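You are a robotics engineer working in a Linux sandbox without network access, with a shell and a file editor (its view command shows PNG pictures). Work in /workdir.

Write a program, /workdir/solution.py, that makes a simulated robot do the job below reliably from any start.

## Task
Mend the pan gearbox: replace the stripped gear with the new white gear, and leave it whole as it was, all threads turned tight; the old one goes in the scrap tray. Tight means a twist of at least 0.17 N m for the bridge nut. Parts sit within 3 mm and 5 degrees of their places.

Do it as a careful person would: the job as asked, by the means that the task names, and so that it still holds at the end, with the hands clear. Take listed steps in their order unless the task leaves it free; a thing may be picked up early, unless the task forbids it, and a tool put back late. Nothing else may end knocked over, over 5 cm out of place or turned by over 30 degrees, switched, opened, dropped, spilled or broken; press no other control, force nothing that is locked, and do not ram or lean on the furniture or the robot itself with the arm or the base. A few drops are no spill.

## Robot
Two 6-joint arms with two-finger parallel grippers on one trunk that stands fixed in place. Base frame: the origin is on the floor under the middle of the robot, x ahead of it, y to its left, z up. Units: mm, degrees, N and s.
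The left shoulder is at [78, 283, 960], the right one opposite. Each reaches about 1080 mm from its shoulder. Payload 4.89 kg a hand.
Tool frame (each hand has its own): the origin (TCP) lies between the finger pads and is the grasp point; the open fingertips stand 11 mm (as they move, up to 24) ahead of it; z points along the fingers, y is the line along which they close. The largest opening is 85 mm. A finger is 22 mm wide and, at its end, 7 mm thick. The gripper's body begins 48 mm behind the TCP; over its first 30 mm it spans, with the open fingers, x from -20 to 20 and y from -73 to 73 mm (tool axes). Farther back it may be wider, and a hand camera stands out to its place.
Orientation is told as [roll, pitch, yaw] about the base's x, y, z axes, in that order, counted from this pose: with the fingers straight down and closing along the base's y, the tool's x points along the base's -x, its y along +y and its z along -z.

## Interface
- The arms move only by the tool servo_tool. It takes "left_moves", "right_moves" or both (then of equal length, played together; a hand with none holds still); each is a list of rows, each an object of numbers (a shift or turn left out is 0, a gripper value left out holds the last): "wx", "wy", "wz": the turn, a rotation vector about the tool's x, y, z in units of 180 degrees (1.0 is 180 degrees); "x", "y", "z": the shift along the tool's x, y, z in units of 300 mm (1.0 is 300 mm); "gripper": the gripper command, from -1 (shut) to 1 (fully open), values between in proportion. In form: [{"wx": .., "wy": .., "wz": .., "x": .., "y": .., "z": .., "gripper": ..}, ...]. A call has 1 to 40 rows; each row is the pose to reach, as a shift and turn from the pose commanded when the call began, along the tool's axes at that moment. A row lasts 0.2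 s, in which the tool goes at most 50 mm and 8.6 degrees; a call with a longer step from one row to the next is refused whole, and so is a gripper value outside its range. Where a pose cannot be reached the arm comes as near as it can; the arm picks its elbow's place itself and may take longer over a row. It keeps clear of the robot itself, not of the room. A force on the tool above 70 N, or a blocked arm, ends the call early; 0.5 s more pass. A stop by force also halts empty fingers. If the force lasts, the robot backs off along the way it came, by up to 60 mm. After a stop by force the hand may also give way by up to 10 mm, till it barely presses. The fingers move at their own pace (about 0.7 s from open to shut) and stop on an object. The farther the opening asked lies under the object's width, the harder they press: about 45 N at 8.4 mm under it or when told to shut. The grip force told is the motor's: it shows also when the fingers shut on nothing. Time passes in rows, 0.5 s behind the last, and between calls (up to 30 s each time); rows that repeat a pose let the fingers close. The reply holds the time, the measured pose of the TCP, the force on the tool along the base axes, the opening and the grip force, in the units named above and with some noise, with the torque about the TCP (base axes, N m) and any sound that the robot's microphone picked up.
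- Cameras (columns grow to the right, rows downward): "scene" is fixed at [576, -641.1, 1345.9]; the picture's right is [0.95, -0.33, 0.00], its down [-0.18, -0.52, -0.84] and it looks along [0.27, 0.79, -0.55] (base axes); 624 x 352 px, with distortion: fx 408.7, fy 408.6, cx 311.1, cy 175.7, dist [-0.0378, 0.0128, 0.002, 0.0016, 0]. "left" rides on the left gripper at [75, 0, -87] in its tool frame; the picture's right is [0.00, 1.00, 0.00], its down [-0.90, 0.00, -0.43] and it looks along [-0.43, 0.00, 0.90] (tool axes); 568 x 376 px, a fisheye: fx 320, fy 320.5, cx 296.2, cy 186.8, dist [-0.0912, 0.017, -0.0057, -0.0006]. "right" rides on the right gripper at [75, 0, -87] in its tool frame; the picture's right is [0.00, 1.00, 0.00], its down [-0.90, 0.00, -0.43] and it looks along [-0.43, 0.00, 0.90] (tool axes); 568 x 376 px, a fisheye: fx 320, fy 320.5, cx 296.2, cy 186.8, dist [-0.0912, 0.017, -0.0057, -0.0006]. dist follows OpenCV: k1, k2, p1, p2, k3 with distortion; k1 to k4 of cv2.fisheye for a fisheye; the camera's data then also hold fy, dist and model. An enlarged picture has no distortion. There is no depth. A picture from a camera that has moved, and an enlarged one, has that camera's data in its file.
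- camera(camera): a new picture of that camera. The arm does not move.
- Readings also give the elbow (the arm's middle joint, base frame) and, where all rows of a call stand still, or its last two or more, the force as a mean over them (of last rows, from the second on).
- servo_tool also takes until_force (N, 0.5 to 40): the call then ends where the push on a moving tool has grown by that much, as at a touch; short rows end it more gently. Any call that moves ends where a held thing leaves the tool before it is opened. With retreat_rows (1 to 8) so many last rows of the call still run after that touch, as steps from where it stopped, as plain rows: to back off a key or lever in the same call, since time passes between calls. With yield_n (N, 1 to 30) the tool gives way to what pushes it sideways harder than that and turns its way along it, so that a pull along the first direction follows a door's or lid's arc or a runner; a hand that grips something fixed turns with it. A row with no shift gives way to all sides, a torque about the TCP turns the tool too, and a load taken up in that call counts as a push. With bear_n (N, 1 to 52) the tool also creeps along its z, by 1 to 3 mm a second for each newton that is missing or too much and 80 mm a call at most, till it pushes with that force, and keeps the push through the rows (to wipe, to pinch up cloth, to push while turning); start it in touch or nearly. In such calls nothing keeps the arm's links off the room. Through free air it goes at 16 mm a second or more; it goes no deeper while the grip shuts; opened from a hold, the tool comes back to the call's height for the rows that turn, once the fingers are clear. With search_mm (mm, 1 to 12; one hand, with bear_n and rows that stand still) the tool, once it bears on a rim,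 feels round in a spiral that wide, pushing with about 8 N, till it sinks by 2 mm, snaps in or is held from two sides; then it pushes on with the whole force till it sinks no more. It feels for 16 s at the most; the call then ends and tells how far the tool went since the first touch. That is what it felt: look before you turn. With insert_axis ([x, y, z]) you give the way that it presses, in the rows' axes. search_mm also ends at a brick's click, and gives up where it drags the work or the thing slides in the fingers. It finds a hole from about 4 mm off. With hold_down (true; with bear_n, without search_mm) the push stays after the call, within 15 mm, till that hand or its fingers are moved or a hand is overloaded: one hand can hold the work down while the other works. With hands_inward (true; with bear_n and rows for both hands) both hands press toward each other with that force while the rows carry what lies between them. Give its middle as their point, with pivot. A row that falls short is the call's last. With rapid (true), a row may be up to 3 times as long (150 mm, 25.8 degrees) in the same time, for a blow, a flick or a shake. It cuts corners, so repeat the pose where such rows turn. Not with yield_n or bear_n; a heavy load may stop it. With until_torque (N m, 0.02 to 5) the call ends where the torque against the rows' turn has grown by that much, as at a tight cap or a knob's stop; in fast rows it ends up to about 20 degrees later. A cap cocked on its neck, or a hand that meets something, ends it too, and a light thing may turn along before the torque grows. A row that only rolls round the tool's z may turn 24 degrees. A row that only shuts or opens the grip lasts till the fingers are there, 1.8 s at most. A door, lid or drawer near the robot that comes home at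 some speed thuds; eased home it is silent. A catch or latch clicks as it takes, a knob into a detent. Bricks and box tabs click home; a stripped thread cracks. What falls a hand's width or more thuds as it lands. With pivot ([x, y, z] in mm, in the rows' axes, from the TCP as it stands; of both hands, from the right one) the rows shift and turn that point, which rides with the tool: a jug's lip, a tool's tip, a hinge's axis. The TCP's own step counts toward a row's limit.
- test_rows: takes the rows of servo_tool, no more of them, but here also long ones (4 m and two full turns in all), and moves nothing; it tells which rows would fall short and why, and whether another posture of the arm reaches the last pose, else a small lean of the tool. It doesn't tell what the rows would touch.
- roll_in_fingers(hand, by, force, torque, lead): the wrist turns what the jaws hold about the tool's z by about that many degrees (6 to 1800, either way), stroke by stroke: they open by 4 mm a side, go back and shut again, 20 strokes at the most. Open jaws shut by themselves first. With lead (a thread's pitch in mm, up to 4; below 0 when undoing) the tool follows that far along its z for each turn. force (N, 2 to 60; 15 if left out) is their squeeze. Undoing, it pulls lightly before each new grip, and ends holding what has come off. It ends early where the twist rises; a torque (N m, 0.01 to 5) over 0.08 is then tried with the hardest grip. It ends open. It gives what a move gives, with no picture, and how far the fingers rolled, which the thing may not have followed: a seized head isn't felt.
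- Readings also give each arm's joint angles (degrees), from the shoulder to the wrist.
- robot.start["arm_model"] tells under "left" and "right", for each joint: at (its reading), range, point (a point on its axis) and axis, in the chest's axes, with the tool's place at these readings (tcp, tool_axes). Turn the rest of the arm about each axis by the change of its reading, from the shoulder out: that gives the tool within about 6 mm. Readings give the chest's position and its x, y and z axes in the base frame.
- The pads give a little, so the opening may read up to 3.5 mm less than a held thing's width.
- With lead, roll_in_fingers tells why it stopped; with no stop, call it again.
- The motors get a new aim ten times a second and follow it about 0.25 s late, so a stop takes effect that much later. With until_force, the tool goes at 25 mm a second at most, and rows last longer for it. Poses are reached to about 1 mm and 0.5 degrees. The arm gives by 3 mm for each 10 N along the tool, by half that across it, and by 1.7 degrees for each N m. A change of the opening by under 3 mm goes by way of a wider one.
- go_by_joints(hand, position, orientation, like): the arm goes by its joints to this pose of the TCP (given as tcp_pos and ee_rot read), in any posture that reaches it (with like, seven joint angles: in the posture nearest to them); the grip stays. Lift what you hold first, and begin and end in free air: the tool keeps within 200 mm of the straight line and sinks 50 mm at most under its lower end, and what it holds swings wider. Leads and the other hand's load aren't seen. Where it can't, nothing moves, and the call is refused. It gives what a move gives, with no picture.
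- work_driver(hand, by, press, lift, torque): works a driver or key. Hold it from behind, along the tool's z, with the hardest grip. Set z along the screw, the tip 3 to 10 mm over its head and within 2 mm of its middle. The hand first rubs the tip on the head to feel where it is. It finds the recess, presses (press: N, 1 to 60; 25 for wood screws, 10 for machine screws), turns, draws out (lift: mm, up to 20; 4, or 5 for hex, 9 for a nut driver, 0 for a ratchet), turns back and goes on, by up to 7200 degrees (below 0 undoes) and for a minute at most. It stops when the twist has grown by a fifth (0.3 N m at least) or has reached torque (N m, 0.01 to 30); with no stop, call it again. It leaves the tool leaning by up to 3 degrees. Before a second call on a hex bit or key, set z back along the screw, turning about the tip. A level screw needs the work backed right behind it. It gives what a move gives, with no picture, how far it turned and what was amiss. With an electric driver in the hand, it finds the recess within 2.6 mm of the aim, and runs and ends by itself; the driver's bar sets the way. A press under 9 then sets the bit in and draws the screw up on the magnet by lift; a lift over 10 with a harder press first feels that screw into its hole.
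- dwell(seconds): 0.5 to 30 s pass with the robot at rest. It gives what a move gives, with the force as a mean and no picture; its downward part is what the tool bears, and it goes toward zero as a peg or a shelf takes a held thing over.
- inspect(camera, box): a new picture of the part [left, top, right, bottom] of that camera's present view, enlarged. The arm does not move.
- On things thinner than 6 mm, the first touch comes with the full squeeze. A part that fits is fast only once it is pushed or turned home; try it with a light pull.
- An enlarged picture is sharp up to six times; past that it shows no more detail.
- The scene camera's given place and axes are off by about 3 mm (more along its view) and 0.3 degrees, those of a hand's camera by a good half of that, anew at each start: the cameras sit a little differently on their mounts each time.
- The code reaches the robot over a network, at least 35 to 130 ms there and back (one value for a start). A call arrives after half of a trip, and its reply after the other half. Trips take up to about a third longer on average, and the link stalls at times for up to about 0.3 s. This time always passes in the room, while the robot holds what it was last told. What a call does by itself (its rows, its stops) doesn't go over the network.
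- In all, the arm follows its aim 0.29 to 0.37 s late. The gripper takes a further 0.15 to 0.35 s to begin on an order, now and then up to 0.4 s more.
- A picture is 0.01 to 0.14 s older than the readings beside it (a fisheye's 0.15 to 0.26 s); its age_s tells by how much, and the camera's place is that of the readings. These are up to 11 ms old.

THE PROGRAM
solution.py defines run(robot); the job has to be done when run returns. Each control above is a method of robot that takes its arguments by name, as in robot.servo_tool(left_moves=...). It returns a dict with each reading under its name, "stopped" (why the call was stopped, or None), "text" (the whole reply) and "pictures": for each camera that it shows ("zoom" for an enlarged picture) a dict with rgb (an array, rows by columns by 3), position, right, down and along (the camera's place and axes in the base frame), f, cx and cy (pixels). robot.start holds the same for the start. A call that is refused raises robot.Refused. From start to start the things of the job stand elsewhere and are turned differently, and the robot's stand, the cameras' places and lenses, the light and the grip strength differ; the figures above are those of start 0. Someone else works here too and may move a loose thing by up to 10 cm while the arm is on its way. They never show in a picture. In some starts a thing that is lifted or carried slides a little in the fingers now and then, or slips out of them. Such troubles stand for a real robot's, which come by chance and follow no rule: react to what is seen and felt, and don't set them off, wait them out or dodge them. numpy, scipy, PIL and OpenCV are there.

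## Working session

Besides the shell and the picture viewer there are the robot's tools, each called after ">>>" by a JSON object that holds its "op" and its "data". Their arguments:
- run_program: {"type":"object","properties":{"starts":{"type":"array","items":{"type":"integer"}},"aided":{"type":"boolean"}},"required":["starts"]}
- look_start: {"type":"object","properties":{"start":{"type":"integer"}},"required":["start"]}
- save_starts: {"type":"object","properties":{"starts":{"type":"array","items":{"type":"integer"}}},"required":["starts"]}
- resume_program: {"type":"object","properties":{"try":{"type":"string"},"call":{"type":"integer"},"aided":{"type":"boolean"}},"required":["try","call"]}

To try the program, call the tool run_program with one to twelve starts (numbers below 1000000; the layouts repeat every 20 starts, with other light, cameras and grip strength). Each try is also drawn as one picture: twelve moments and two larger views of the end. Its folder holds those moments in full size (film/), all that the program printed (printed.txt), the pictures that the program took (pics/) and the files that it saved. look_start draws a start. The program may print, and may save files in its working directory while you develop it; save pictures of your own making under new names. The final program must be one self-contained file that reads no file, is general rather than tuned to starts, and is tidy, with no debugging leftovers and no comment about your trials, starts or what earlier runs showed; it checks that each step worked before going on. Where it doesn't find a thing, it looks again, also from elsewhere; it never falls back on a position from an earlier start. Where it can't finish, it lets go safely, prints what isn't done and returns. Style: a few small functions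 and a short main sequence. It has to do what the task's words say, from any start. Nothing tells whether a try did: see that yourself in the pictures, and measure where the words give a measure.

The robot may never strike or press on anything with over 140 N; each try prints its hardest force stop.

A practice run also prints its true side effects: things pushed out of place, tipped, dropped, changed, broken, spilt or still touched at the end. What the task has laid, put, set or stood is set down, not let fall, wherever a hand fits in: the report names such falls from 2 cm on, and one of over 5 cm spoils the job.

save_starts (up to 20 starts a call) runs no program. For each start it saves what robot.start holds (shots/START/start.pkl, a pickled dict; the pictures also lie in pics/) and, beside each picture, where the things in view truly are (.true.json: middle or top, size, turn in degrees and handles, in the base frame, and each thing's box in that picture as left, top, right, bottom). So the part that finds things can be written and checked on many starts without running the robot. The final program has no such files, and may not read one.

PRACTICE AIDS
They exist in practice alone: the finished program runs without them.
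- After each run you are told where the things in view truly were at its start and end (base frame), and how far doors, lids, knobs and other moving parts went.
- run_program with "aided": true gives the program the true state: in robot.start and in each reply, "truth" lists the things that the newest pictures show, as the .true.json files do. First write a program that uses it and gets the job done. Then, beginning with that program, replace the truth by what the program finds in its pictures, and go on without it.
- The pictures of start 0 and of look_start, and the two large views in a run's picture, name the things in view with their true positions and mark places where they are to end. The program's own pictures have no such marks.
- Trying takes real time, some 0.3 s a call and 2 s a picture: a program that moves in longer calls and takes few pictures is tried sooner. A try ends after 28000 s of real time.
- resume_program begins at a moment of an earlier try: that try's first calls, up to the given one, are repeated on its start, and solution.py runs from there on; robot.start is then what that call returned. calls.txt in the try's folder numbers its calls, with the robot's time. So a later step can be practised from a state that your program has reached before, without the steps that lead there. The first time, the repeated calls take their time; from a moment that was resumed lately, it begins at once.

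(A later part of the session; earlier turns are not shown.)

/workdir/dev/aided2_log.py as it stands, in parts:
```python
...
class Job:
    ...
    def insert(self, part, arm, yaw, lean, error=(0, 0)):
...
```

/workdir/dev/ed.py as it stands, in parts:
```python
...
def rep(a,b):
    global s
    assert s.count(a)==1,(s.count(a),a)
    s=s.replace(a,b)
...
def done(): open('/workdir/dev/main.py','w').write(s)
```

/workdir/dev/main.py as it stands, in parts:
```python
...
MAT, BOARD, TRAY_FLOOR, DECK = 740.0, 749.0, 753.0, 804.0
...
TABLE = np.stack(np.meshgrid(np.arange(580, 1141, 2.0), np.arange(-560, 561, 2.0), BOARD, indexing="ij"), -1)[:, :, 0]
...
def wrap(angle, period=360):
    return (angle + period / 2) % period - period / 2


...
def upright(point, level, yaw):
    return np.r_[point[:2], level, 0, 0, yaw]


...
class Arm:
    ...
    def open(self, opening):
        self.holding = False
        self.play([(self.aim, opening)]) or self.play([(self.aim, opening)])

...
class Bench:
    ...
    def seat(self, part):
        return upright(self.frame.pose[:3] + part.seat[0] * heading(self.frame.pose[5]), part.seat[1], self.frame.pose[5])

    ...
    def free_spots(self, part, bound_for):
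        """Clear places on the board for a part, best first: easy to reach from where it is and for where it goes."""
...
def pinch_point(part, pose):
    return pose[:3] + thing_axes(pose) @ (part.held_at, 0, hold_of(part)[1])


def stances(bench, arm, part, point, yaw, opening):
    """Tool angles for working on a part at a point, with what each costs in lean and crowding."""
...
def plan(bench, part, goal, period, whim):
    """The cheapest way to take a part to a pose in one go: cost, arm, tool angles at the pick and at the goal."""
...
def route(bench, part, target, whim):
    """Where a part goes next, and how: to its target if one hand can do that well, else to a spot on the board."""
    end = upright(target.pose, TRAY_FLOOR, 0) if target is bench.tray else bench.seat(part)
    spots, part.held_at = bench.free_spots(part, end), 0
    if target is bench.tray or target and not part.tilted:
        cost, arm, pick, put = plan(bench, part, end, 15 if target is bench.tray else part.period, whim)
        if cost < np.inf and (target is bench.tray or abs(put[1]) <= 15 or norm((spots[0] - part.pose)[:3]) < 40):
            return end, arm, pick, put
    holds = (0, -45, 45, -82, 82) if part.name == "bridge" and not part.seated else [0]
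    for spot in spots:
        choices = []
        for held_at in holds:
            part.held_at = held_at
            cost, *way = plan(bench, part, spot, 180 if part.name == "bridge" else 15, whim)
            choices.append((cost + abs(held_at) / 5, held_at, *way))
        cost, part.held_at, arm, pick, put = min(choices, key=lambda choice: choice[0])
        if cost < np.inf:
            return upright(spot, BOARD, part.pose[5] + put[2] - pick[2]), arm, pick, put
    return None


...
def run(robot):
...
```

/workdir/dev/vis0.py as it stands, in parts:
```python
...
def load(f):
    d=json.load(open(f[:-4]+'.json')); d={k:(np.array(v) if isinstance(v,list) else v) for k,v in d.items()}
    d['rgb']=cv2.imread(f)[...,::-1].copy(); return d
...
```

```bash
cd /workdir && time dev/two mock2.py 4 13 2>&1 | tail -50; cat dev/res; cat dev/mk; cat dev/wrap.py
```

```text
13 372 718 0.8 hub:r nut:r nut:l bri:r out:r bla:r col:l str:l(-8) whi:r-15/-30 whi:r col:l bla:l out:r bri:r nut:l nut:r hub:r
4 569 1034 0.8 hub:r nut:r nut:r15/15 bri:r out:r-15/-15 bla:r-15/-15 col:r str:l-30/-30(-8) whi:r-15/-15 col:r bla:r-15/-15 out:r-15/-15 bri:r nut:r15/15 nut:r hub:r
#!/bin/bash
# res RUNDIR CALL NSTEPS : build a solution that resumes a try, with the part of the current step lost
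cd /workdir; dev/mk; cat >> solution.py <<P
def _run(robot):
    D = _pickle.load(open("/workdir/runs/$1/dev.pkl", "rb")); S = D["states"][max(k for k in D["states"] if k <= $2)]
    now = robot.start; robot.start = _pickle.load(open("/workdir/shots/${1##*start}/start.pkl", "rb")); b = Bench(robot)
    for t, (p, s) in zip((b.frame, b.tray, *b.parts), S["things"]): t.pose, t.seated = p, s
    for a, v in zip(b.arms, S["arms"]):
        a.lens["position"] = v["lens"]; a.reply = now; a.aim = a.pose; a.parked = a.pose[0] < 480
        if not a.parked: b.arm = a
    b.room = np.float64(D["room"]); b.middle = np.percentile(TABLE[b.room > 4], (1, 99), 0).mean(0)
    white, stripped, *rest = b.parts
    steps = ([(p, None) for p in reversed(rest)] + [(stripped, b.tray)] + [(p, b.frame) for p in (white, *rest)])[S["step"]:][:$3]
    _S["step0"] = S["step"]
    b.search(steps[0][0], np.array([$4, 749.0]))
    for p, t in steps: bring(b, p, t)
P
#!/bin/bash
cd /workdir; cat dev/main.py dev/wrap.py > solution.py
[ -n "$1" ] && { echo "NDROPS = $1" >> solution.py; cat dev/drop.py >> solution.py; }
(cd /tmp; python -c "import runpy; runpy.run_path('/workdir/solution.py')")


# ================= development wrapper (not part of the final program)
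import sys as _sys, time as _time, pickle as _pickle, json as _json, traceback as _tb
np.set_printoptions(suppress=True, precision=1, linewidth=250)
_LOG = open("log.txt", "w", buffering=1)
_S = dict(n=0, truth=[], bench=None, states={}, pics=[], t=0)
def _log(*a): print(*a, file=_LOG)
def _who():
    f, out = _sys._getframe(2), []
    while f:
        n = f.f_code.co_name
        if n not in ("play", "glide", "inner", "call", "move") and not n.startswith("_"): out.append(n)
        f = f.f_back
    return "<".join(out[:2])
class _Proxy:
    def __init__(s, r): s.r, s.start, s.Refused = r, r.start, r.Refused
    def __getattr__(s, name):
        def call(**k):
            rep = getattr(s.r, name)(**k); _S["n"] += 1; _S["t"] = rep.get("time", _S["t"])
            if name == "servo_tool":
                side = "left" if "left_moves" in k else "right"
                g = lambda x: np.array(rep[f"{side}_{x}"])
                extra = [l[:170] for l in rep["text"].split("\n") if not l.startswith(("left_", "right_", "chest", "time"))]
                _log(f"   {_S['n']} {rep['time']} {side[0]} {_who()} r{len(k[side + '_moves'])}", np.r_[g("tcp_pos"), g("ee_rot")], "F", g("wrist_force"), "Tz", g("torque")[2], "o", g("opening"), g("finger_force"), *extra)
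            else:
                _S["truth"] = rep.get("truth") or []
            return rep
        return call
_NAMES = {"bridge": "gearbox bridge", "gearbox": "gearbox frame"}
_HALF = {"turntable hub": 8, "bridge nut": 7, "spacer collar": 7.3, "output gear": 14.4, "bridge": 2.5, "gearbox": 51, "scrap tray": 10}
def _err(thing, pose):
    c = pose[:3] + thing_axes(pose)[:, 2] * _HALF.get(thing.name, 9)
    T = [t for t in _S["truth"] if t["name"] == _NAMES.get(thing.name, thing.name)]
    if not T: return "no truth"
    t = min(T, key=lambda t: norm(c - t["centre"]))
    return f"err {c - t['centre']} yaw {wrap(pose[5] - t['yaw'], thing.period):.1f} truetilt {t['tilt']}"
def _wrap(owner, name, after=None, before=None):
    f = owner[name] if isinstance(owner, dict) else getattr(owner, name)
    def inner(*a, **k):
        if before: before(*a, **k)
        t = _time.process_time()
        try: r = f(*a, **k)
        except (Mishap, Stuck) as e:
            if name in ("carry", "recover", "survey"):
                _log("!! MISHAP", name, repr(e)); print(_S["n"], name, a[1].name if len(a) > 1 else "", "-", e)
            raise
        if after: after(r, _time.process_time() - t, *a, **k)
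        return r
    owner.__setitem__(name, inner) if isinstance(owner, dict) else setattr(owner, name, inner)
def _state(bench, part, target):
    _S["states"][_S["n"]] = dict(things=[(t.pose, t.seated) for t in (bench.frame, bench.tray, *bench.parts)], arm=bench.arm.side,
        arms=[{k: (v["position"] if k == "lens" else v) for k, v in vars(a).items() if k not in ("robot", "reply")} for a in bench.arms], step=len(_S["states"]) + _S.get("step0", 0))
    _S["states"] = _pickle.loads(_pickle.dumps(_S["states"]))
    _log("== STEP", len(_S["states"]) - 1 + _S.get("step0", 0), "call", _S["n"], part.name, target and target.name)
    _S["bench"] = bench
def _pic(r, t, arm, *a, **k):
    _S["pics"].append(dict(n=_S["n"], side=arm.side, tool=arm.pose, truth=_S["truth"], who=_who(), **{k: v for k, v in r.items() if k != "rgb"}))
_G = globals()
_wrap(_G, "refit", lambda r, t, thing, pics, pose, *a: _log(f"  refit {_S['n']} {_who()} {thing.name} score {r[1]:.2f}", r[0], "moved", (r[0] - pose)[:2], _err(thing, r[0])))
_wrap(_G, "best_lie", lambda r, t, thing, *a, **k: _log(f"  lie {_S['n']} {_who()} {thing.name} score {r[1]:.2f}", r[0], _err(thing, r[0]), f"{t:.1f}s"))
_wrap(Bench, "examine", lambda r, t, b, thing, *a, **k: _log(f"  examine {_S['n']} {thing.name} score {r[1]:.2f}", r[0], _err(thing, r[0]), f"{t:.1f}s"))
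_wrap(Bench, "stayed", lambda r, t, b, thing: _log(f"  stayed {_S['n']} {thing.name}", r, f"score {_S['score']:.2f}", _err(thing, thing.pose)))
_wrap(_G, "fit", lambda r, t, *a, **k: _S.update(score=r[1]))
_wrap(Arm, "calibrate", lambda r, t, arm, p: _log("  calibrate", arm.side, arm.lens["position"], _S["score"]))
_wrap(Arm, "look", _pic)
_wrap(_G, "route", lambda r, t, b, part, *a: _log("= route", part.name, part.pose, "->", *(r and (r[0], r[1].side, r[2], r[3]) or [None])))
_wrap(_G, "shove", before=lambda *a: print(_S["n"], "shove", end=" "))
_wrap(_G, "bring", before=_state)
for _n in ("carry", "recover"): _wrap(_G, _n)
_wrap(Bench, "survey")
#EXTRA
_run = run
def run(robot):
    try: _run(_Proxy(robot))
    except Exception: _tb.print_exc(-3, file=_sys.stdout)
    print("calls", _S["n"], "time", _S["t"])
    _pickle.dump(dict(states=_S["states"], pics=_S["pics"], room=_S["bench"] and np.float16(_S["bench"].room)), open("dev.pkl", "wb"))
real	0m11.184s
user	0m20.249s
sys	0m0.687s
```

```bash
cd /workdir && dev/res 013_start24 362 1 952,-239 && ls runs | tail -20
```

```text
012_start109
012_start112
012_start113
012_start116
012_start119
013_start23
013_start24
013_start25
013_start27
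013_start29
013_start30
013_start35
013_start37
013_start38
013_start42
013_start51
013_start54
015_start42
016_start42
017_start24
```

>>> {"op": "resume_program", "data": {"try": "013_start24", "call": 362, "aided": true}}

```text
start 24: the program ran to its end; ended at 1728 s after 365 calls; force stops 0; side effects: none; picture: runs/018_start24/film.png
truly, at the start (base frame, mm): gearbox frame middle [893.0, -181.0, 800.0], turned -108.0 degrees; white gear middle [873.0, -6.0, 758.0], turned -177.0 degrees; spacer collar middle [904.0, -146.0, 831.0], turned -108.0 degrees; black gear middle [894.0, -178.0, 824.0], turned -108.0 degrees; output gear middle [883.0, -210.0, 838.0], turned -108.0 degrees; gearbox bridge middle [893.0, -181.0, 842.0], turned -108.0 degrees; bridge nut middle [920.0, -100.0, 851.0], turned -108.0 degrees; bridge nut middle [866.0, -262.0, 851.0], turned -108.0 degrees; turntable hub middle [883.0, -210.0, 853.0], turned -108.0 degrees; stripped gear middle [904.0, -146.0, 815.0], turned -108.0 degrees; scrap top [1018.0, 138.0, 753.0], turned -93.0 degrees
truly, at the end (base frame, mm): gearbox frame middle [892.0, -180.0, 800.0], turned -109.0 degrees; white gear middle [904.0, -145.0, 815.0], turned -109.0 degrees; spacer collar middle [905.0, -146.0, 831.0], turned 166.0 degrees; black gear middle [894.0, -177.0, 824.0], turned -111.0 degrees; output gear middle [882.0, -209.0, 838.0], turned -124.0 degrees; gearbox bridge middle [1004.0, -110.0, 751.0], turned -110.0 degrees; bridge nut middle [856.0, 93.0, 756.0], turned -123.0 degrees; bridge nut middle [819.0, -92.0, 756.0], turned 173.0 degrees; turntable hub middle [807.0, -320.0, 757.0], turned -75.0 degrees; stripped gear middle [1018.0, 140.0,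 762.0], turned -60.0 degrees; scrap top [1019.0, 138.0, 753.0], turned -93.0 degrees; gearbox project board middle [948.0, -11.0, 748.0], turned -94.0 degrees; scrap tray middle [1019.0, 138.0, 759.0], turned -93.0 degrees; leaflet middle [1245.0, -50.0, 873.0], turned -88.0 degrees
6 shove 16 shove 35 shove 46 shove 64 shove 75 shove 95 shove 114 shove 133 shove 152 shove 171 shove 191 shove 210 shove 229 shove 248 shove 268 shove 286 shove 306 shove 325 shove 346 shove Traceback (most recent call last):
  File "solution.py", line 1112, in _run
    for p, t in steps: bring(b, p, t)
                       ~~~~~^^^^^^^^^
  File "solution.py", line 1064, in inner
    try: r = f(*a, **k)
             ~^^^^^^^^^
  File "solution.py", line 994, in bring
    raise Stuck(f"the {part.name} does not get there: {'; '.join(mishaps)}")
<run_path>.Stuck: the bridge does not get there: 
calls 365 time 1728.0
```

```bash
cd /workdir && grep -E "route|examine" runs/018_start24/log.txt | cut -c1-200 | head -30; cat dev/mock2.py | head -60
```

```text
  lie 6 find_lie<examine bridge score 1.34 [ 951.8 -237.7  749.2    0.     0.   249. ] err [-0.2  1.3  0.7] yaw 0.0 truetilt 0 1.1s
  lie 6 find_lie<examine bridge score 1.35 [ 951.9 -237.9  749.    -0.    -0.6  249. ] err [-0.2  1.1  0.5] yaw 0.0 truetilt 0 1.1s
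  lie 6 find_lie<examine bridge score 0.45 [ 947.9 -236.5  754.3  -28.7  -77.3   68.6] err [-6.4  3.4  3.6] yaw 179.6 truetilt 0 1.1s
  refit 6 find_lie<examine bridge score 1.34 [ 951.9 -237.8  749.     0.     0.   249.1] moved [0.1 0.1] err [-0.1  1.2  0.5] yaw 0.1 truetilt 0
  examine 6 bridge score 1.34 [ 951.9 -237.8  749.     0.     0.   249.1] err [-0.1  1.2  0.5] yaw 0.1 truetilt 0 4.1s
= route bridge [ 951.9 -237.8  749.     0.     0.   249.1] -> None
  lie 16 find_lie<examine bridge score 1.28 [ 973.5 -182.1  749.     0.     0.   248.9] err [-0.5  0.9  0.5] yaw -0.1 truetilt 0 1.1s
  lie 16 find_lie<examine bridge score 1.33 [ 973.9 -182.4  748.3   -2.2   -7.5  248.9] err [-0.4  0.7 -0.2] yaw -0.1 truetilt 0 1.2s
  lie 16 find_lie<examine bridge score 0.46 [ 974.2 -182.7  752.9  -22.9  -72.2  251.2] err [-2.1  1.1  2.6] yaw 2.2 truetilt 0 1.0s
  refit 16 find_lie<examine bridge score 1.28 [ 973.6 -182.1  749.     0.     0.   248.9] moved [-0.4  0.3] err [-0.4  0.9  0.5] yaw -0.1 truetilt 0
  examine 16 bridge score 1.28 [ 973.6 -182.1  749.     0.     0.   248.9] err [-0.4  0.9  0.5] yaw -0.1 truetilt 0 4.0s
= route bridge [ 973.6 -182.1  749.     0.     0.   248.9] -> None
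  lie 29 find_lie<examine bridge score 0.41 [ 988.3 -146.1  747.     0.     0.   428.8] err [14.3 36.9 -1.5] yaw 179.8 truetilt 0 0.8s
  lie 29 find_lie<examine bridge score 0.46 [ 988.4 -146.4  746.7   -6.9   -6.4  427.5] err [14.1 36.9 -1.9] yaw 178.5 truetilt 0 1.1s
  lie 29 find_lie<examine bridge score 0.30 [ 989.8 -140.6  754.3   70.2  -49.7  434.4] err [14.4 40.4  3.5] yaw -174.6 truetilt 0 1.2s
  refit 29 find_lie<examine bridge score 0.40 [ 987.  -145.8  749.     0.     0.   428.5] moved [-1.4  0.6] err [13.  37.2  0.5] yaw 179.5 truetilt 0
  refit 29 find_lie<examine bridge score 0.41 [ 988.3 -146.3  746.7    0.     0.   428.7] moved [-0.   0.1] err [14.3 36.7 -1.8] yaw 179.7 truetilt 0
  examine 29 bridge score 0.46 [ 988.4 -146.4  746.7   -6.9   -6.4  427.5] err [14.1 36.9 -1.9] yaw 178.5 truetilt 0 4.3s
  lie 35 find_lie<examine bridge score 1.26 [ 973.3 -182.1  748.9    0.     0.  -111.2] err [-0.7  0.9  0.4] yaw -0.2 truetilt 0 1.1s
  lie 35 find_lie<examine bridge score 1.30 [ 973.6 -182.4  748.3   -1.    -4.1 -111.1] err [-0.6  0.7 -0.2] yaw -0.1 truetilt 0 1.2s
  lie 35 find_lie<examine bridge score 0.51 [ 960.9 -177.7  754.4   34.1   92.3   71.1] err [-10.8   4.4   3.1] yaw -177.9 truetilt 0 1.1s
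  refit 35 find_lie<examine bridge score 1.26 [ 973.2 -182.1  749.     0.     0.  -111.2] moved [-0.4  0.3] err [-0.8  0.9  0.5] yaw -0.2 truetilt 0
  examine 35 bridge score 1.26 [ 973.2 -182.1  749.     0.     0.  -111.2] err [-0.8  0.9  0.5] yaw -0.2 truetilt 0 4.1s
= route bridge [ 973.2 -182.1  749.     0.     0.  -111.2] -> None
  lie 46 find_lie<examine bridge score 1.24 [ 987.2 -148.6  748.9    0.     0.  -110.9] err [-0.8  0.4  0.4] yaw 0.1 truetilt 0 1.2s
  lie 46 find_lie<examine bridge score 1.21 [ 988.  -149.1  747.5   -2.5   -9.7 -110.6] err [-0.4  0.  -1.1] yaw 0.4 truetilt 0 1.0s
  lie 46 find_lie<examine bridge score 0.48 [ 973.9 -143.8  750.4   29.3   78.5 -109.3] err [-11.8   4.3  -0.3] yaw 1.7 truetilt 0 0.7s
  refit 46 find_lie<examine bridge score 1.23 [ 987.1 -148.6  749.     0.     0.  -110.9] moved [-0.1  0. ] err [-0.9  0.4  0.5] yaw 0.1 truetilt 0
  examine 46 bridge score 1.23 [ 987.1 -148.6  749.     0.     0.  -110.9] err [-0.9  0.4  0.5] yaw 0.1 truetilt 0 3.5s
= route bridge [ 987.1 -148.6  749.     0.     0.  -110.9] -> None
import sys,glob,time,pickle,inspect as I; sys.path.insert(0,'/workdir/dev')
import numpy as np, cv2
from vis0 import load,save,truths,plan as planview
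from mock import Mock
import main as M
np.set_printoptions(suppress=True,precision=0,linewidth=200)
TR={0:(865,303),12:(882,252),4:(1018,138)}
class Mk(Mock):
    def camera(s,camera):
        f=sorted(glob.glob(f'runs/006_start{s.n}/pics/*_{camera}.png')) or sorted(glob.glob(f'runs/010_start{s.n}/pics/*_{camera}.png'))
        return dict(pictures={camera:load(f[1]) if f else s.start['pictures'][camera]})
    def inspect(s,camera,box):
        assert 0<=box[0]<box[2]<=568 and 0<=box[1]<box[3]<=376,box
        return dict(pictures=dict(zoom={}))
    def servo_tool(s,**k):
        r=Mock.servo_tool(s,**k); r['stopped']=None; r['text']='heard: snap' if 'bear_n' in k else ''; return r
ims=[]
def go(n):
    m=Mk(n); T=truths(n); T.setdefault('scrap tray',dict(centre=TR.get(n,(870,300)),yaw=88))
    def search(b,thing,near=None,first=()):
        if thing.pose is not None: return
        t=T[thing.name]; thing.pose=M.upright(np.array(t['centre'],float),845 if 'hub' in thing.name else 749,t['yaw'])
        if 'white' in thing.name and n==13: thing.pose[2:5]=746,0,12
        for a in(-55,55): b.view(thing.pose,930+thing.size,-30,a)
    M.Bench.search=search
    M.Bench.frame_under=lambda b,h,p: M.upright(np.array(T['gearbox frame']['centre']),749,T['gearbox frame']['yaw'])
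    M.Bench.confirm=lambda b,p: b.arm.look(p.pose[:3],30)
    M.Bench.stayed=lambda b,t: True
    M.Arm.calibrate=lambda a,p: None
    M.Arm.look=lambda a,p=None,h=0: look(a,p,h) if p is not None else m.camera(a.side)['pictures'][a.side]
    def feel(a,goal,step=2.5,force=4):
        c=[f.function for f in I.stack(0)[1:3]]
        hit=c[0]=='set_down' or c==['on_thread','screw_on']
        a.glide(M.raised(goal,14*(c[0]=='set_down')),step=step); return hit
    M.Arm.feel=feel; M.is_tight=lambda a: True
    out=[]; spots=[]
    def route(b,part,target,whim):
        t=time.process_time(); r=route0(b,part,target,whim); tt.append(time.process_time()-t)
        out.append(f'{part.name.split()[-1][:3] if "gear" not in part.name else part.name[:3]}:{r[1].side[0]}'+(f'{r[2][1]:.0f}/{r[3][1]:.0f}' if r[2][1] or r[3][1] else ''))
        g=[min(t.gap(M.pinch_point(part,q)+M.hand_hull(M.hold_of(part)[0]+12)@M.tool_axes(a).T).min() for t in b.others(part)) for q,a in((part.pose,r[2]),(r[0],r[3]))]
        if min(g)<3: out[-1]+=f'({min(g):.0f})'
        m.r[r[1].side+"_opening"]=M.hold_of(part)[0]
        if r[0][2]<760: spots.append((part,r[0]))
        return r
    tt=[]; M.route=route
    M.run(m)
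    print(n,m.calls,round(m.r['time']),round(max(tt),1),' '.join(out),flush=True)
    im=np.ascontiguousarray(np.hstack([cv2.remap(p['rgb'],M.project(p,M.TABLE),None,1)[:,sl] for p,sl in((m.camera('right')['pictures']['right'],slice(0,280)),(m.camera('left')['pictures']['left'],slice(280,None)))]))
    for p,q in spots:
        e=[tuple(((q[:3]+k*p.solids[0][1]*M.heading(q[5])-M.TABLE[0,0])[1::-1]/2).astype(int).tolist()) for k in(-1,1)]
        cv2.line(im,*e,{'tur':(255,0,0),'str':(200,150,0),'spa':(0,0,255),'whi':(0,255,0)}.get(p.name[:3],(255,0,255)),int(p.body[0]/2))
    save(f'/tmp/plan{n:02d}.png',im[::-1,::-1])
look=M.Arm.look; route0=M.route
for n in list(map(int,sys.argv[2:]))[int(sys.argv[1])::2]: go(n)
```

```bash
cd /workdir && cat > dev/st.py <<'E'
import sys,pickle,types; sys.path.insert(0,'/workdir/dev')
import numpy as np, main as M
np.set_printoptions(suppress=True,precision=1,linewidth=200)
def bench(run,call):
    D=pickle.load(open(f'/workdir/runs/{run}/dev.pkl','rb')); S=D['states'][max(k for k in D['states'] if k<=call)]
    r=types.SimpleNamespace(start=pickle.load(open(f'/workdir/shots/{run.split("start")[1]}/start.pkl','rb'))); b=M.Bench(r)
    for t,(p,s) in zip((b.frame,b.tray,*b.parts),S['things']): t.pose,t.seated=p,s
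    b.room=np.float64(D['room']); b.middle=np.percentile(M.TABLE[b.room>4],(1,99),0).mean(0)
    return b
E
cat > /tmp/a.py <<'E'
import sys; sys.path.insert(0,'/workdir/dev')
from st import *
b=bench('013_start24',362); br=b.parts[5]; print(br.pose)
old=br.pose
for pose in ([952,-238,749,0,0,249.1],[1004,-110,749,0,0,-110.]):
  br.pose=np.array(pose)
  for h in (0,-45,45,-82,82):
    br.held_at=h
    for a in b.arms:
        A,c=M.stances(b,a,br,M.pinch_point(br,br.pose),br.pose[5],42)
        k=(abs(M.wrap(A[:,2]-br.pose[5],180))<1)&(c<np.inf)
        print(pose[:2],h,a.side,np.c_[A[k,1:],c[k]].tolist())
br.held_at=0
for sp in b.free_spots(br,b.seat(br))+[b.seat(br)]:
    for a in b.arms:
        A,c=M.stances(b,a,br,M.pinch_point(br,sp),sp[5],42)
        k=(abs(M.wrap(A[:,2]-sp[5],180))<1)&(c<np.inf)
        print(sp,a.side,np.c_[A[k,1:],c[k]].round().tolist())
E
python /tmp/a.py
```

```text
[ 937.1 -310.9  749.     0.     0.  -173.4]
[952, -238] 0 left []
[952, -238] 0 right []
[952, -238] -45 left []
[952, -238] -45 right []
[952, -238] 45 left []
[952, -238] 45 right []
[952, -238] -82 left []
[952, -238] -82 right []
[952, -238] 82 left []
[952, -238] 82 right [[-15.0, 69.10000000000002, 20.92708524109454], [0.0, -110.89999999999998, 18.972173844769006], [0.0, 69.10000000000002, 18.27550717810234], [15.0, -110.89999999999998, 21.623751907761207]]
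[1004, -110] 0 left []
[1004, -110] 0 right []
[1004, -110] -45 left []
[1004, -110] -45 right []
[1004, -110] 45 left []
[1004, -110] 45 right []
[1004, -110] -82 left []
[1004, -110] -82 right []
[1004, -110] 82 left []
[1004, -110] 82 right []
[ 946. -326.  749.    0.    0.    0.] left []
[ 946. -326.  749.    0.    0.    0.] right [[-15.0, 0.0, 4.0], [0.0, 0.0, 0.0]]
[ 970. -314.  749.    0.    0.   15.] left []
[ 970. -314.  749.    0.    0.   15.] right [[-30.0, 15.0, 30.0], [-15.0, 15.0, 5.0], [15.0, -165.0, 7.0], [30.0, -165.0, 32.0]]
[946.  34. 749.   0.   0. -75.] left [[-30.0, -75.0, 19.0], [30.0, 105.0, 20.0], [45.0, 105.0, 69.0]]
[946.  34. 749.   0.   0. -75.] right []
[1036. -242.  749.    0.    0.  -90.] left []
[1036. -242.  749.    0.    0.  -90.] right []
[940.  46. 749.   0.   0. -60.] left [[-30.0, -60.0, 19.0], [-15.0, -60.0, 6.0], [15.0, 120.0, 6.0], [30.0, 120.0, 20.0], [45.0, 120.0, 45.0]]
[940.  46. 749.   0.   0. -60.] right []
[1030. -242.  749.    0.    0.   75.] left []
[1030. -242.  749.    0.    0.   75.] right []
[904. 112. 749.   0.   0. -45.] left [[-30.0, -45.0, 64.0], [-15.0, -45.0, 27.0], [0.0, -45.0, 16.0], [0.0, 135.0, 18.0], [15.0, 135.0, 29.0], [30.0, 135.0, 65.0]]
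[904. 112. 749.   0.   0. -45.] right []
[1012. -266.  749.    0.    0.   60.] left []
[1012. -266.  749.    0.    0.   60.] right [[-30.0, 60.0, 19.0], [30.0, -120.0, 20.0]]
[988. -74. 749.   0.   0. -30.] left []
[988. -74. 749.   0.   0. -30.] right []
[1000. -284.  749.    0.    0.   45.] left []
[1000. -284.  749.    0.    0.   45.] right [[-30.0, 45.0, 19.0], [-15.0, 45.0, 5.0], [15.0, -135.0, 7.0], [30.0, -135.0, 20.0]]
[964.  -8. 749.   0.   0.  30.] left []
[964.  -8. 749.   0.   0.  30.] right [[-30.0, 30.0, 33.0]]
[994. 256. 749.   0.   0. -15.] left [[-30.0, -15.0, 18.0], [-15.0, -15.0, 5.0]]
[994. 256. 749.   0.   0. -15.] right []
[ 893.8 -179.5  839.     0.     0.  -108.4] left []
[ 893.8 -179.5  839.     0.     0.  -108.4] right [[-45.0, 72.0, 42.0], [-30.0, 72.0, 19.0], [-15.0, 72.0, 6.0], [0.0, -108.0, 2.0], [0.0, 72.0, 1.0], [15.0, -108.0, 6.0], [30.0, -108.0, 20.0], [45.0, -108.0, 42.0], [60.0, -108.0, 74.0]]
```

```bash
cd /workdir && cat dev/ed.py && cat > /tmp/e.py <<'E'
import sys; sys.path.insert(0,'/workdir/dev')
from ed import *
rep('''        for held_at in holds:
            part.held_at = held_at
            cost, *way = plan(bench, part, spot, 180 if part.name == "bridge" else 15, whim)
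            choices.append((cost + abs(held_at) / 5, held_at, *way))
''','''        for held_at, turn in product(holds, range(0, period, 180)):
            part.held_at = held_at
            cost, *way = plan(bench, part, upright(spot, BOARD, spot[5] + turn), period, whim)
            choices.append((cost + abs(held_at) / 5, held_at, *way))
''')
rep('''    holds = (0, -45, 45, -82, 82) if part.name == "bridge" and not part.seated else [0]
''','''    holds = (0, -45, 45, -82, 82) if part.name == "bridge" and not part.seated else [0]
    period = 360 if part.name == "bridge" else 15
''')
done()
E
python /tmp/e.py && dev/res 013_start24 362 1 952,-239
```

```text
s=open('/workdir/dev/main.py').read()
def rep(a,b):
    global s
    assert s.count(a)==1,(s.count(a),a)
    s=s.replace(a,b)
def between(a,b,new):
    global s
    assert s.count(a)==1,(s.count(a),a)
    i=s.index(a); j=s.index(b,i) if b else len(s)
    s=s[:i]+new+s[j:]
def done(): open('/workdir/dev/main.py','w').write(s)
```

>>> {"op": "resume_program", "data": {"try": "013_start24", "call": 362, "aided": true}}

```text
start 24: the program ran to its end; ended at 944 s after 117 calls; force stops 0; side effects: none; picture: runs/019_start24/film.png
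truly, at the start (base frame, mm): gearbox frame middle [893.0, -181.0, 800.0], turned -108.0 degrees; white gear middle [873.0, -6.0, 758.0], turned -177.0 degrees; spacer collar middle [904.0, -146.0, 831.0], turned -108.0 degrees; black gear middle [894.0, -178.0, 824.0], turned -108.0 degrees; output gear middle [883.0, -210.0, 838.0], turned -108.0 degrees; gearbox bridge middle [893.0, -181.0, 842.0], turned -108.0 degrees; bridge nut middle [920.0, -100.0, 851.0], turned -108.0 degrees; bridge nut middle [866.0, -262.0, 851.0], turned -108.0 degrees; turntable hub middle [883.0, -210.0, 853.0], turned -108.0 degrees; stripped gear middle [904.0, -146.0, 815.0], turned -108.0 degrees; scrap top [1018.0, 138.0, 753.0], turned -93.0 degrees
truly, at the end (base frame, mm): gearbox frame middle [894.0, -180.0, 800.0], turned -108.0 degrees; white gear middle [905.0, -145.0, 815.0], turned -108.0 degrees; black gear middle [895.0, -178.0, 824.0], turned -111.0 degrees; output gear middle [883.0, -209.0, 838.0], turned -107.0 degrees; gearbox bridge middle [893.0, -179.0, 842.0], turned -109.0 degrees; bridge nut middle [856.0, 93.0, 756.0], turned -123.0 degrees; bridge nut middle [819.0, -92.0, 756.0], turned 173.0 degrees; turntable hub middle [807.0, -320.0, 757.0], turned -75.0 degrees; stripped gear middle [1018.0, 140.0, 762.0], turned -60.0 degrees; scrap top [1019.0, 138.0, 753.0], turned -93.0 degrees; gearbox project board middle [948.0, -11.0, 748.0], turned -94.0 degrees; scrap tray middle [1019.0, 138.0, 759.0], turned -93.0 degrees; leaflet middle [1245.0, -50.0, 873.0], turned -88.0 degrees; blue wiping cloth middle [1125.0, -538.0, 754.0], its own corners [[1251.0, -649.0, 741.0], [1253.0, -459.0, 741.0], [1001.0, -448.0, 741.0], [995.0, -606.0, 741.0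]], 45% lying open
14 carry bridge - it is not in the fingers
33 carry bridge - it is not in the fingers
42 carry bridge - it is not where it was
52 carry bridge - it is not where it was
62 carry bridge - it is not where it was
72 carry bridge - it is not where it was
calls 117 time 943.4
```

```bash
cd /workdir && grep -v "  lie" runs/019_start24/log.txt | cut -c1-230 | head -90
```

```text
   1 722.5 r travel<view r5 [ 881.5 -237.9 1012.6   -0.1   -9.8   -0.2] F [-0.9  0.7  0.5] Tz -0.03 o 85.1 0.2 right joints allow a turn about the tool's z of: [170.0, -170.0]
   3 725.2 r travel<view r5 [ 929.6 -306.6 1029.6   -0.1   -9.7   -0.3] F [0.1 0.4 0.2] Tz 0.01 o 85.1 0.1 right joints allow a turn about the tool's z of: [170.0, -170.0]
   5 727.5 r travel<view r7 [ 898.6 -165.9 1029.8   -0.1   -9.8   -0.3] F [-0.2  0.2  0.4] Tz -0.02 o 85.1 0.1 right joints allow a turn about the tool's z of: [160.0, -180.0]
  refit 6 find_lie<examine bridge score 1.32 [ 951.8 -237.5  749.     0.     0.   249. ] moved [-0.2  0.2] err [-0.2  1.5  0.5] yaw -0.0 truetilt 0
  examine 6 bridge score 1.32 [ 951.8 -237.5  749.     0.     0.   249. ] err [-0.2  1.5  0.5] yaw -0.0 truetilt 0 3.8s
== STEP 12 call 6 bridge gearbox
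= route bridge [ 951.8 -237.5  749.     0.     0.   249. ] -> [ 970. -314.  749.    0.    0.  195.] right [  0. -15.  69.] [  0. -15.  15.]
   7 737.2 r travel<pick_up r9 [ 921.1 -317.2  909.2   -0.2  -15.1   68.9] F [-1.1  0.4 -0.8] Tz 0.01 o 44.4 0.1 right joints allow a turn about the tool's z of: [250.0, -100.0]
   8 739.1 r pick_up<carry r6 [ 920.7 -317.3  795.9   -0.2  -15.    68.8] F [ 0.3 -0.2 -0.9] Tz -0.01 o 44.4 0.1 right joints allow a turn about the tool's z of: [250.0, -100.0]
  refit 9 confirm<pick_up bridge score 1.49 [ 952.7 -238.7  749.     0.     0.   249. ] moved [ 1.  -1.1] err [0.7 0.3 0.5] yaw 0.0 truetilt 0
   10 740.7 r reach_down<pick_up r2 [ 921.3 -318.2  788.4   -0.2  -15.    68.8] F [ 0.1 -0.4  0.7] Tz 0.0 o 44.4 0.0 right joints allow a turn about the tool's z of: [250.0, -100.0]
   11 741.8 r settle<reach_down r2 [ 921.9 -319.   788.1   -0.2  -15.    68.8] F [ 0.4 -0.2  0. ] Tz 0.02 o 44.4 0.1 right joints allow a turn about the tool's z of: [250.0, -100.0]
   12 743.6 r feel<reach_down r6 [ 921.  -318.1  777.3   -0.1  -15.1   68.8] F [ 0.  -0.1  1.4] Tz 0.02 o 44.6 0.3 right joints allow a turn about the tool's z of: [250.0, -100.0] stopped in row 6 (right hand): the force on the to
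   13 744.5 r reach_down<pick_up r1 [ 921.  -318.3  778.6   -0.2  -15.    68.8] F [ 0.2  0.  -0.4] Tz 0.03 o 44.5 0.0 right joints allow a turn about the tool's z of: [250.0, -100.0]
   14 746.2 r shut<pick_up r1 [ 921.1 -318.4  780.    -0.2  -15.    68.8] F [-1.   0.4  2.5] Tz 0.0 o 0.0 29.4 right joints allow a turn about the tool's z of: [250.0, -100.0]
!! MISHAP carry Mishap('it is not in the fingers')
   15 747.3 r rise<use r3 [ 921.8 -319.9  793.9    0.1  -15.    68.7] F [ 0.2 -1.6 -0.9] Tz 0.04 o 0.0 32.3 right joints allow a turn about the tool's z of: [250.0, -100.0] stopped in row 3 (right hand): the held thing left the to
   16 748.6 r rise<use r3 [ 920.6 -317.3  909.8   -0.2  -15.    68.8] F [-0.2  0.9 -0.2] Tz 0.02 o 0.0 32.0 right joints allow a turn about the tool's z of: [250.0, -100.0]
   17 751.7 r travel<view r12 [ 848.  -300.  1029.5    0.1  -10.2    0.1] F [ 0.6 -1.2  0.2] Tz 0.01 o 85.4 0.0 right joints allow a turn about the tool's z of: [170.0, -170.0]
   19 754.5 r travel<view r5 [ 924.1 -306.9 1046.5    0.1  -10.2    0.1] F [ 0.1 -0.2  0.5] Tz -0.02 o 85.4 0.1 right joints allow a turn about the tool's z of: [170.0, -170.0]
   21 756.7 r travel<view r7 [ 894.5 -165.4 1045.2    0.   -10.3    0.1] F [ 0.1 -0.2  0.1] Tz -0.02 o 85.4 0.0 right joints allow a turn about the tool's z of: [160.0, -180.0]
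  refit 22 find_lie<examine bridge score 1.34 [ 951.8 -237.5  749.     0.     0.   249.2] moved [-0.  0.] err [-1.2  0.5  0.5] yaw 0.2 truetilt 0
  examine 22 bridge score 1.34 [ 951.8 -237.5  749.     0.     0.   249.2] err [-1.2  0.5  0.5] yaw 0.2 truetilt 0 4.1s
= route bridge [ 951.8 -237.5  749.     0.     0.   249.2] -> [ 970. -314.  749.    0.    0.  195.] right [  0.  -15.   69.2] [  0. -15.  15.]
   23 767.0 r travel<pick_up r9 [ 919.7 -314.7  910.5   -0.3  -15.1   69.5] F [ 0.7  0.3 -0.4] Tz 0.0 o 44.4 0.0 right joints allow a turn about the tool's z of: [250.0, -100.0]
   24 768.9 r pick_up<carry r6 [ 919.9 -316.7  798.6   -0.3  -15.    69.4] F [-0.1  0.3  0.4] Tz -0.01 o 44.4 0.0 right joints allow a turn about the tool's z of: [250.0, -100.0]
  refit 25 confirm<pick_up bridge score 1.48 [ 952.8 -238.1  749.     0.     0.   249.1] moved [ 1.  -0.6] err [-0.2 -0.1  0.5] yaw 0.1 truetilt 0
   26 770.5 r reach_down<pick_up r2 [ 920.3 -317.4  790.4   -0.3  -15.    69.4] F [-0.3 -0.2  1.5] Tz 0.0 o 44.4 0.0 right joints allow a turn about the tool's z of: [250.0, -100.0]
   27 771.6 r settle<reach_down r2 [ 922.4 -318.4  788.8   -0.3  -15.    69.4] F [-0.7  0.5  0.3] Tz 0.0 o 44.4 0.1 right joints allow a turn about the tool's z of: [250.0, -100.0]
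   28 773.6 r feel<reach_down r6 [ 921.6 -318.7  773.    -0.2  -15.    69.4] F [-0.5 -0.8  0.7] Tz -0.04 o 44.4 0.7 right joints allow a turn about the tool's z of: [250.0, -100.0] stopped in row 6 (right hand): the force on the t
   29 774.6 r reach_down<pick_up r1 [ 922.  -318.7  773.6   -0.3  -15.    69.4] F [-1.2 -2.3 -0.2] Tz 0.06 o 44.4 0.3 right joints allow a turn about the tool's z of: [250.0, -100.0]
   30 775.9 r shut<pick_up r1 [ 921.7 -318.8  775.1   -0.3  -14.8   69.2] F [0.3 0.1 1.1] Tz 0.01 o 30.2 39.8 right joints allow a turn about the tool's z of: [250.0, -100.0]
   31 777.2 r feel<pick_up r3 [ 921.9 -317.4  784.    -0.3  -14.8   69.2] F [ 0.1 -0.1 -1. ] Tz 0.03 o 30.2 39.8 right joints allow a turn about the tool's z of: [250.0, -100.0]
   32 778.6 r rise<pick_up r3 [ 921.9 -317.6  918.2    0.   -15.1   69. ] F [ 0.9  0.3 -0.1] Tz 0.01 o 19.9 1.9 right joints allow a turn about the tool's z of: [250.0, -100.0]
   33 779.6 r travel<carry r9 [ 918.5 -320.2  917.     0.1  -15.    64.2] F [ 0.7 -0.9 -1.1] Tz 0.01 o 0.2 29.3 right joints allow a turn about the tool's z of: [240.0, -100.0] stopped in row 3 (right hand): the held thing left th
!! MISHAP carry Mishap('it is not in the fingers')
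   34 782.8 r travel<view r12 [ 848.8 -301.3 1036.6   -0.1  -10.3    0.4] F [-0.6  1.1 -0.4] Tz -0.02 o 85.3 0.0 right joints allow a turn about the tool's z of: [170.0, -170.0]
   36 785.8 r travel<view r6 [ 943.6 -340.3 1054.2   -0.1  -10.3    0.4] F [-0.7  0.   0.3] Tz -0.01 o 85.3 0.1 right joints allow a turn about the tool's z of: [180.0, -170.0]
   38 788.0 r travel<view r7 [ 911.5 -200.8 1053.9    0.   -10.2    0.4] F [ 0.3  0.1 -0.6] Tz 0.0 o 85.3 0.1 right joints allow a turn about the tool's z of: [170.0, -180.0]
  refit 39 find_lie<examine bridge score 1.30 [ 965.5 -271.   749.     0.     0.   245. ] moved [-0.2  0.1] err [-0.5  1.   0.5] yaw 0.0 truetilt 180
  examine 39 bridge score 1.30 [ 965.5 -271.   749.     0.     0.   245. ] err [-0.5  1.   0.5] yaw 0.0 truetilt 180 4.3s
= route bridge [ 965.5 -271.   749.     0.     0.   245. ] -> [ 946. -326.  749.    0.    0.  180.] right [  0. -30.  65.] [  0. -30.   0.]
   40 797.6 r travel<pick_up r11 [ 995.7 -202.3  908.6   -0.2  -30.2   65.6] F [ 0.3 -0.3 -0.9] Tz 0.0 o 43.9 0.0 right joints allow a turn about the tool's z of: [240.0, -110.0]
   41 799.5 r pick_up<carry r6 [ 995.7 -203.1  796.3   -0.3  -30.2   65.5] F [ 0.7 -0.5 -0.1] Tz -0.04 o 43.9 0.1 right joints allow a turn about the tool's z of: [240.0, -110.0]
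  refit 42 confirm<pick_up bridge score 0.44 [ 965.6 -271.6  749.     0.     0.   245. ] moved [ 0.1 -0.5] err [-0.4  0.4  0.5] yaw -0.0 truetilt 180
!! MISHAP carry Mishap('it is not where it was')
   43 801.3 r rise<use r3 [ 994.2 -204.   906.    -0.2  -30.2   65.5] F [ 0.1  0.8 -0.5] Tz 0.03 o 43.9 0.0 right joints allow a turn about the tool's z of: [240.0, -110.0]
   44 804.8 r travel<view r14 [ 925.  -195.7 1029.    -0.1  -10.3    0.5] F [0.4 0.6 0.1] Tz -0.01 o 85.3 0.2 right joints allow a turn about the tool's z of: [170.0, -180.0]
   46 808.0 r travel<view r7 [ 938.7 -340.6 1044.9   -0.1  -10.3    0.5] F [-0.5  0.   0. ] Tz 0.03 o 85.3 0.1 right joints allow a turn about the tool's z of: [180.0, -170.0]
   48 810.2 r travel<view r7 [ 909.9 -202.  1045.    -0.1  -10.3    0.6] F [ 0.   0.  -0.3] Tz 0.01 o 85.3 0.1 right joints allow a turn about the tool's z of: [170.0, -180.0]
  refit 49 find_lie<examine bridge score 1.29 [ 965.3 -271.2  749.     0.     0.   245. ] moved [-0.4  0.2] err [-0.7  0.8  0.5] yaw -0.0 truetilt 180
  examine 49 bridge score 1.29 [ 965.3 -271.2  749.     0.     0.   245. ] err [-0.7  0.8  0.5] yaw -0.0 truetilt 180 4.0s
= route bridge [ 965.3 -271.2  749.     0.     0.   245. ] -> [ 946. -326.  749.    0.    0.  180.] right [  0. -30.  65.] [  0. -30.   0.]
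   50 819.5 r travel<pick_up r11 [ 996.1 -202.   910.2   -0.2  -30.2   65.7] F [-0.7  0.6  0.3] Tz -0.03 o 44.3 0.1 right joints allow a turn about the tool's z of: [240.0, -110.0]
   51 821.4 r pick_up<carry r6 [ 996.9 -203.2  797.    -0.2  -30.2   65.6] F [-0.6  0.3  0.7] Tz 0.03 o 44.3 0.2 right joints allow a turn about the tool's z of: [240.0, -110.0]
  refit 52 confirm<pick_up bridge score 0.43 [ 965.8 -272.   749.     0.     0.   245.1] moved [ 0.5 -0.9] err [-0.2 -0.   0.5] yaw 0.1 truetilt 180
!! MISHAP carry Mishap('it is not where it was')
   53 823.2 r rise<use r3 [ 996.  -201.7  906.    -0.2  -30.2   65.5] F [-1.5 -0.4  0. ] Tz -0.02 o 44.3 0.0 right joints allow a turn about the tool's z of: [240.0, -110.0]
   54 826.8 r travel<view r14 [ 927.1 -194.3 1029.1   -0.1  -10.     0.4] F [ 0.5 -0.4  0. ] Tz 0.02 o 85.0 0.2 right joints allow a turn about the tool's z of: [170.0, -180.0]
   56 829.9 r travel<view r7 [ 938.3 -338.8 1047.2   -0.1  -10.     0.4] F [-0.2 -0.1  0.6] Tz 0.03 o 85.0 0.2 right joints allow a turn about the tool's z of: [180.0, -170.0]
   58 832.1 r travel<view r7 [ 910.6 -200.7 1044.7   -0.1  -10.     0.4] F [ 0.4  0.1 -0.5] Tz 0.01 o 85.0 0.0 right joints allow a turn about the tool's z of: [170.0, -180.0]
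  examine 59 bridge score 1.33 [ 966.  -271.3  748.    -3.8   -9.8  245.1] err [-0.4  0.8 -0.6] yaw 0.1 truetilt 180 3.7s
= route bridge [ 966.  -271.3  748.    -3.8   -9.8  245.1] -> [ 946.  -326.   749.     0.     0.   179.9] right [  0.  -30.   65.2] [  0. -30.   0.]
   60 840.7 r travel<pick_up r11 [ 995.9 -203.4  910.1   -0.1  -30.1   65.5] F [-0.6  0.4 -0.4] Tz 0.03 o 44.8 0.0 right joints allow a turn about the tool's z of: [240.0, -110.0]
   61 842.7 r pick_up<carry r6 [ 997.6 -204.7  812.3    0.   -30.1   65.4] F [-0.3  0.6 -0.7] Tz 0.02 o 44.3 0.1 right joints allow a turn about the tool's z of: [240.0, -110.0]
  refit 62 confirm<pick_up bridge score 0.30 [ 966.6 -272.   748.    -3.8   -9.8  245.3] moved [ 0.6 -0.6] err [ 0.2  0.2 -0.6] yaw 0.3 truetilt 180
!! MISHAP carry Mishap('it is not where it was')
   63 844.5 r rise<use r3 [ 996.4 -204.3  907.3    0.   -30.    65.4] F [ 0.6 -0.5 -0.1] Tz -0.01 o 44.6 0.1 right joints allow a turn about the tool's z of: [240.0, -110.0]
   64 848.0 r travel<view r14 [ 927.7 -196.7 1028.3    0.2  -10.2    0.3] F [ 0.6 -0.5  0.2] Tz -0.01 o 84.6 0.0 right joints allow a turn about the tool's z of: [170.0, -180.0]
   66 851.2 r travel<view r7 [ 940.9 -340.2 1046.6    0.2  -10.2    0.4] F [-1.   0.4 -0.4] Tz -0.01 o 84.6 0.0 right joints allow a turn about the tool's z of: [180.0, -170.0]
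   68 853.5 r travel<view r7 [ 909.7 -201.7 1044.7    0.2  -10.2    0.4] F [-0.4  0.6  0.1] Tz 0.0 o 84.6 0.1 right joints allow a turn about the tool's z of: [170.0, -180.0]
  refit 69 find_lie<examine bridge score 1.28 [ 965.7 -271.1  749.     0.     0.  -115. ] moved [-0.2  0.1] err [-0.3  0.9  0.5] yaw -0.0 truetilt 180
  examine 69 bridge score 1.28 [ 965.7 -271.1  749.     0.     0.  -115. ] err [-0.3  0.9  0.5] yaw -0.0 truetilt 180 4.1s
= route bridge [ 965.7 -271.1  749.     0.     0.  -115. ] -> [ 946. -326.  749.    0.    0. -180.] right [  0. -30.  65.] [  0. -30.   0.]
   70 862.6 r travel<pick_up r11 [ 995.9 -202.6  910.    -0.3  -30.2   65.2] F [0.7 0.4 0.1] Tz 0.0 o 44.1 0.1 right joints allow a turn about the tool's z of: [240.0, -110.0]
   71 864.5 r pick_up<carry r6 [ 995.5 -202.9  797.6   -0.3  -30.2   65.7] F [ 0.1  0.  -0.4] Tz 0.0 o 44.1 0.1 right joints allow a turn about the tool's z of: [240.0, -110.0]
  refit 72 confirm<pick_up bridge score 0.44 [ 965.6 -272.   749.     0.     0.  -115. ] moved [-0.1 -0.9] err [-0.4 -0.   0.5] yaw -0.0 truetilt 180
!! MISHAP carry Mishap('it is not where it was')
   73 866.3 r rise<use r3 [ 995.4 -203.6  905.7   -0.3  -30.1   65.6] F [-0.6 -0.5 -0.1] Tz 0.01 o 44.1 0.1 right joints allow a turn about the tool's z of: [240.0, -110.0]
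   74 869.9 r travel<view r14 [ 925.5 -193.3 1028.3   -0.1  -10.1    0.4] F [-0.1 -0.7  0.9] Tz 0.0 o 85.3 0.2 right joints allow a turn about the tool's z of: [170.0, -180.0]
   76 872.9 r travel<view r7 [ 942.8 -340.1 1044.5   -0.1  -10.1    0.5] F [-0.8 -0.1 -0.4] Tz -0.02 o 85.3 0.1 right joints allow a turn about the tool's z of: [180.0, -170.0]
   78 875.1 r travel<view r7 [ 912.1 -199.6 1044.5   -0.1  -10.1    0.4] F [0.2 0.3 0.5] Tz -0.01 o 85.3 0.0 right joints allow a turn about the tool's z of: [170.0, -180.0]
  examine 79 bridge score 1.32 [ 966.9 -271.6  746.9   -5.   -12.2  245.1] err [ 0.4  0.6 -1.6] yaw 0.1 truetilt 180 3.3s
= route bridge [ 966.9 -271.6  746.9   -5.   -12.2  245.1] -> [ 946.  -326.   749.     0.     0.   179.9] right [  0.  -15.   65.2] [  0. -15.   0.]
   80 882.9 r travel<pick_up r9 [ 964.3 -273.8  910.1   -0.4  -15.2   65.8] F [-0.3 -0.5  0.4] Tz 0.0 o 44.0 0.2 right joints allow a turn about the tool's z of: [240.0, -100.0]
   81 884.9 r pick_up<carry r6 [ 966.  -274.1  810.    -0.2  -15.1   65.7] F [-0.5 -0.3  0. ] Tz -0.01 o 44.0 0.1 right joints allow a turn about the tool's z of: [240.0, -100.0]
  refit 82 confirm<pick_up bridge score 0.81 [ 968.  -270.5  746.9   -5.   -12.2  245.3] moved [1.1 1.1] err [ 1.5  1.7 -1.6] yaw 0.3 truetilt 180
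   83 886.4 r reach_down<pick_up r2 [ 966.7 -273.1  802.6   -0.2  -15.1   65.7] F [ 0.  -0.2 -0.1] Tz 0.03 o 44.0 0.1 right joints allow a turn about the tool's z of: [240.0, -100.0]
   84 887.6 r settle<reach_down r2 [ 966.1 -274.   802.    -0.2  -15.1   65.2] F [-1.   0.4  0. ] Tz -0.01 o 44.0 0.1 right joints allow a turn about the tool's z of: [240.0, -100.0]
   85 890.3 r feel<reach_down r10 [ 965.  -273.6  772.9   -0.1  -15.1   65.2] F [-0.4 -0.1  1.2] Tz -0.03 o 44.0 0.5 right joints allow a turn about the tool's z of: [240.0, -100.0] stopped in row 10 (right hand): the force on the
```

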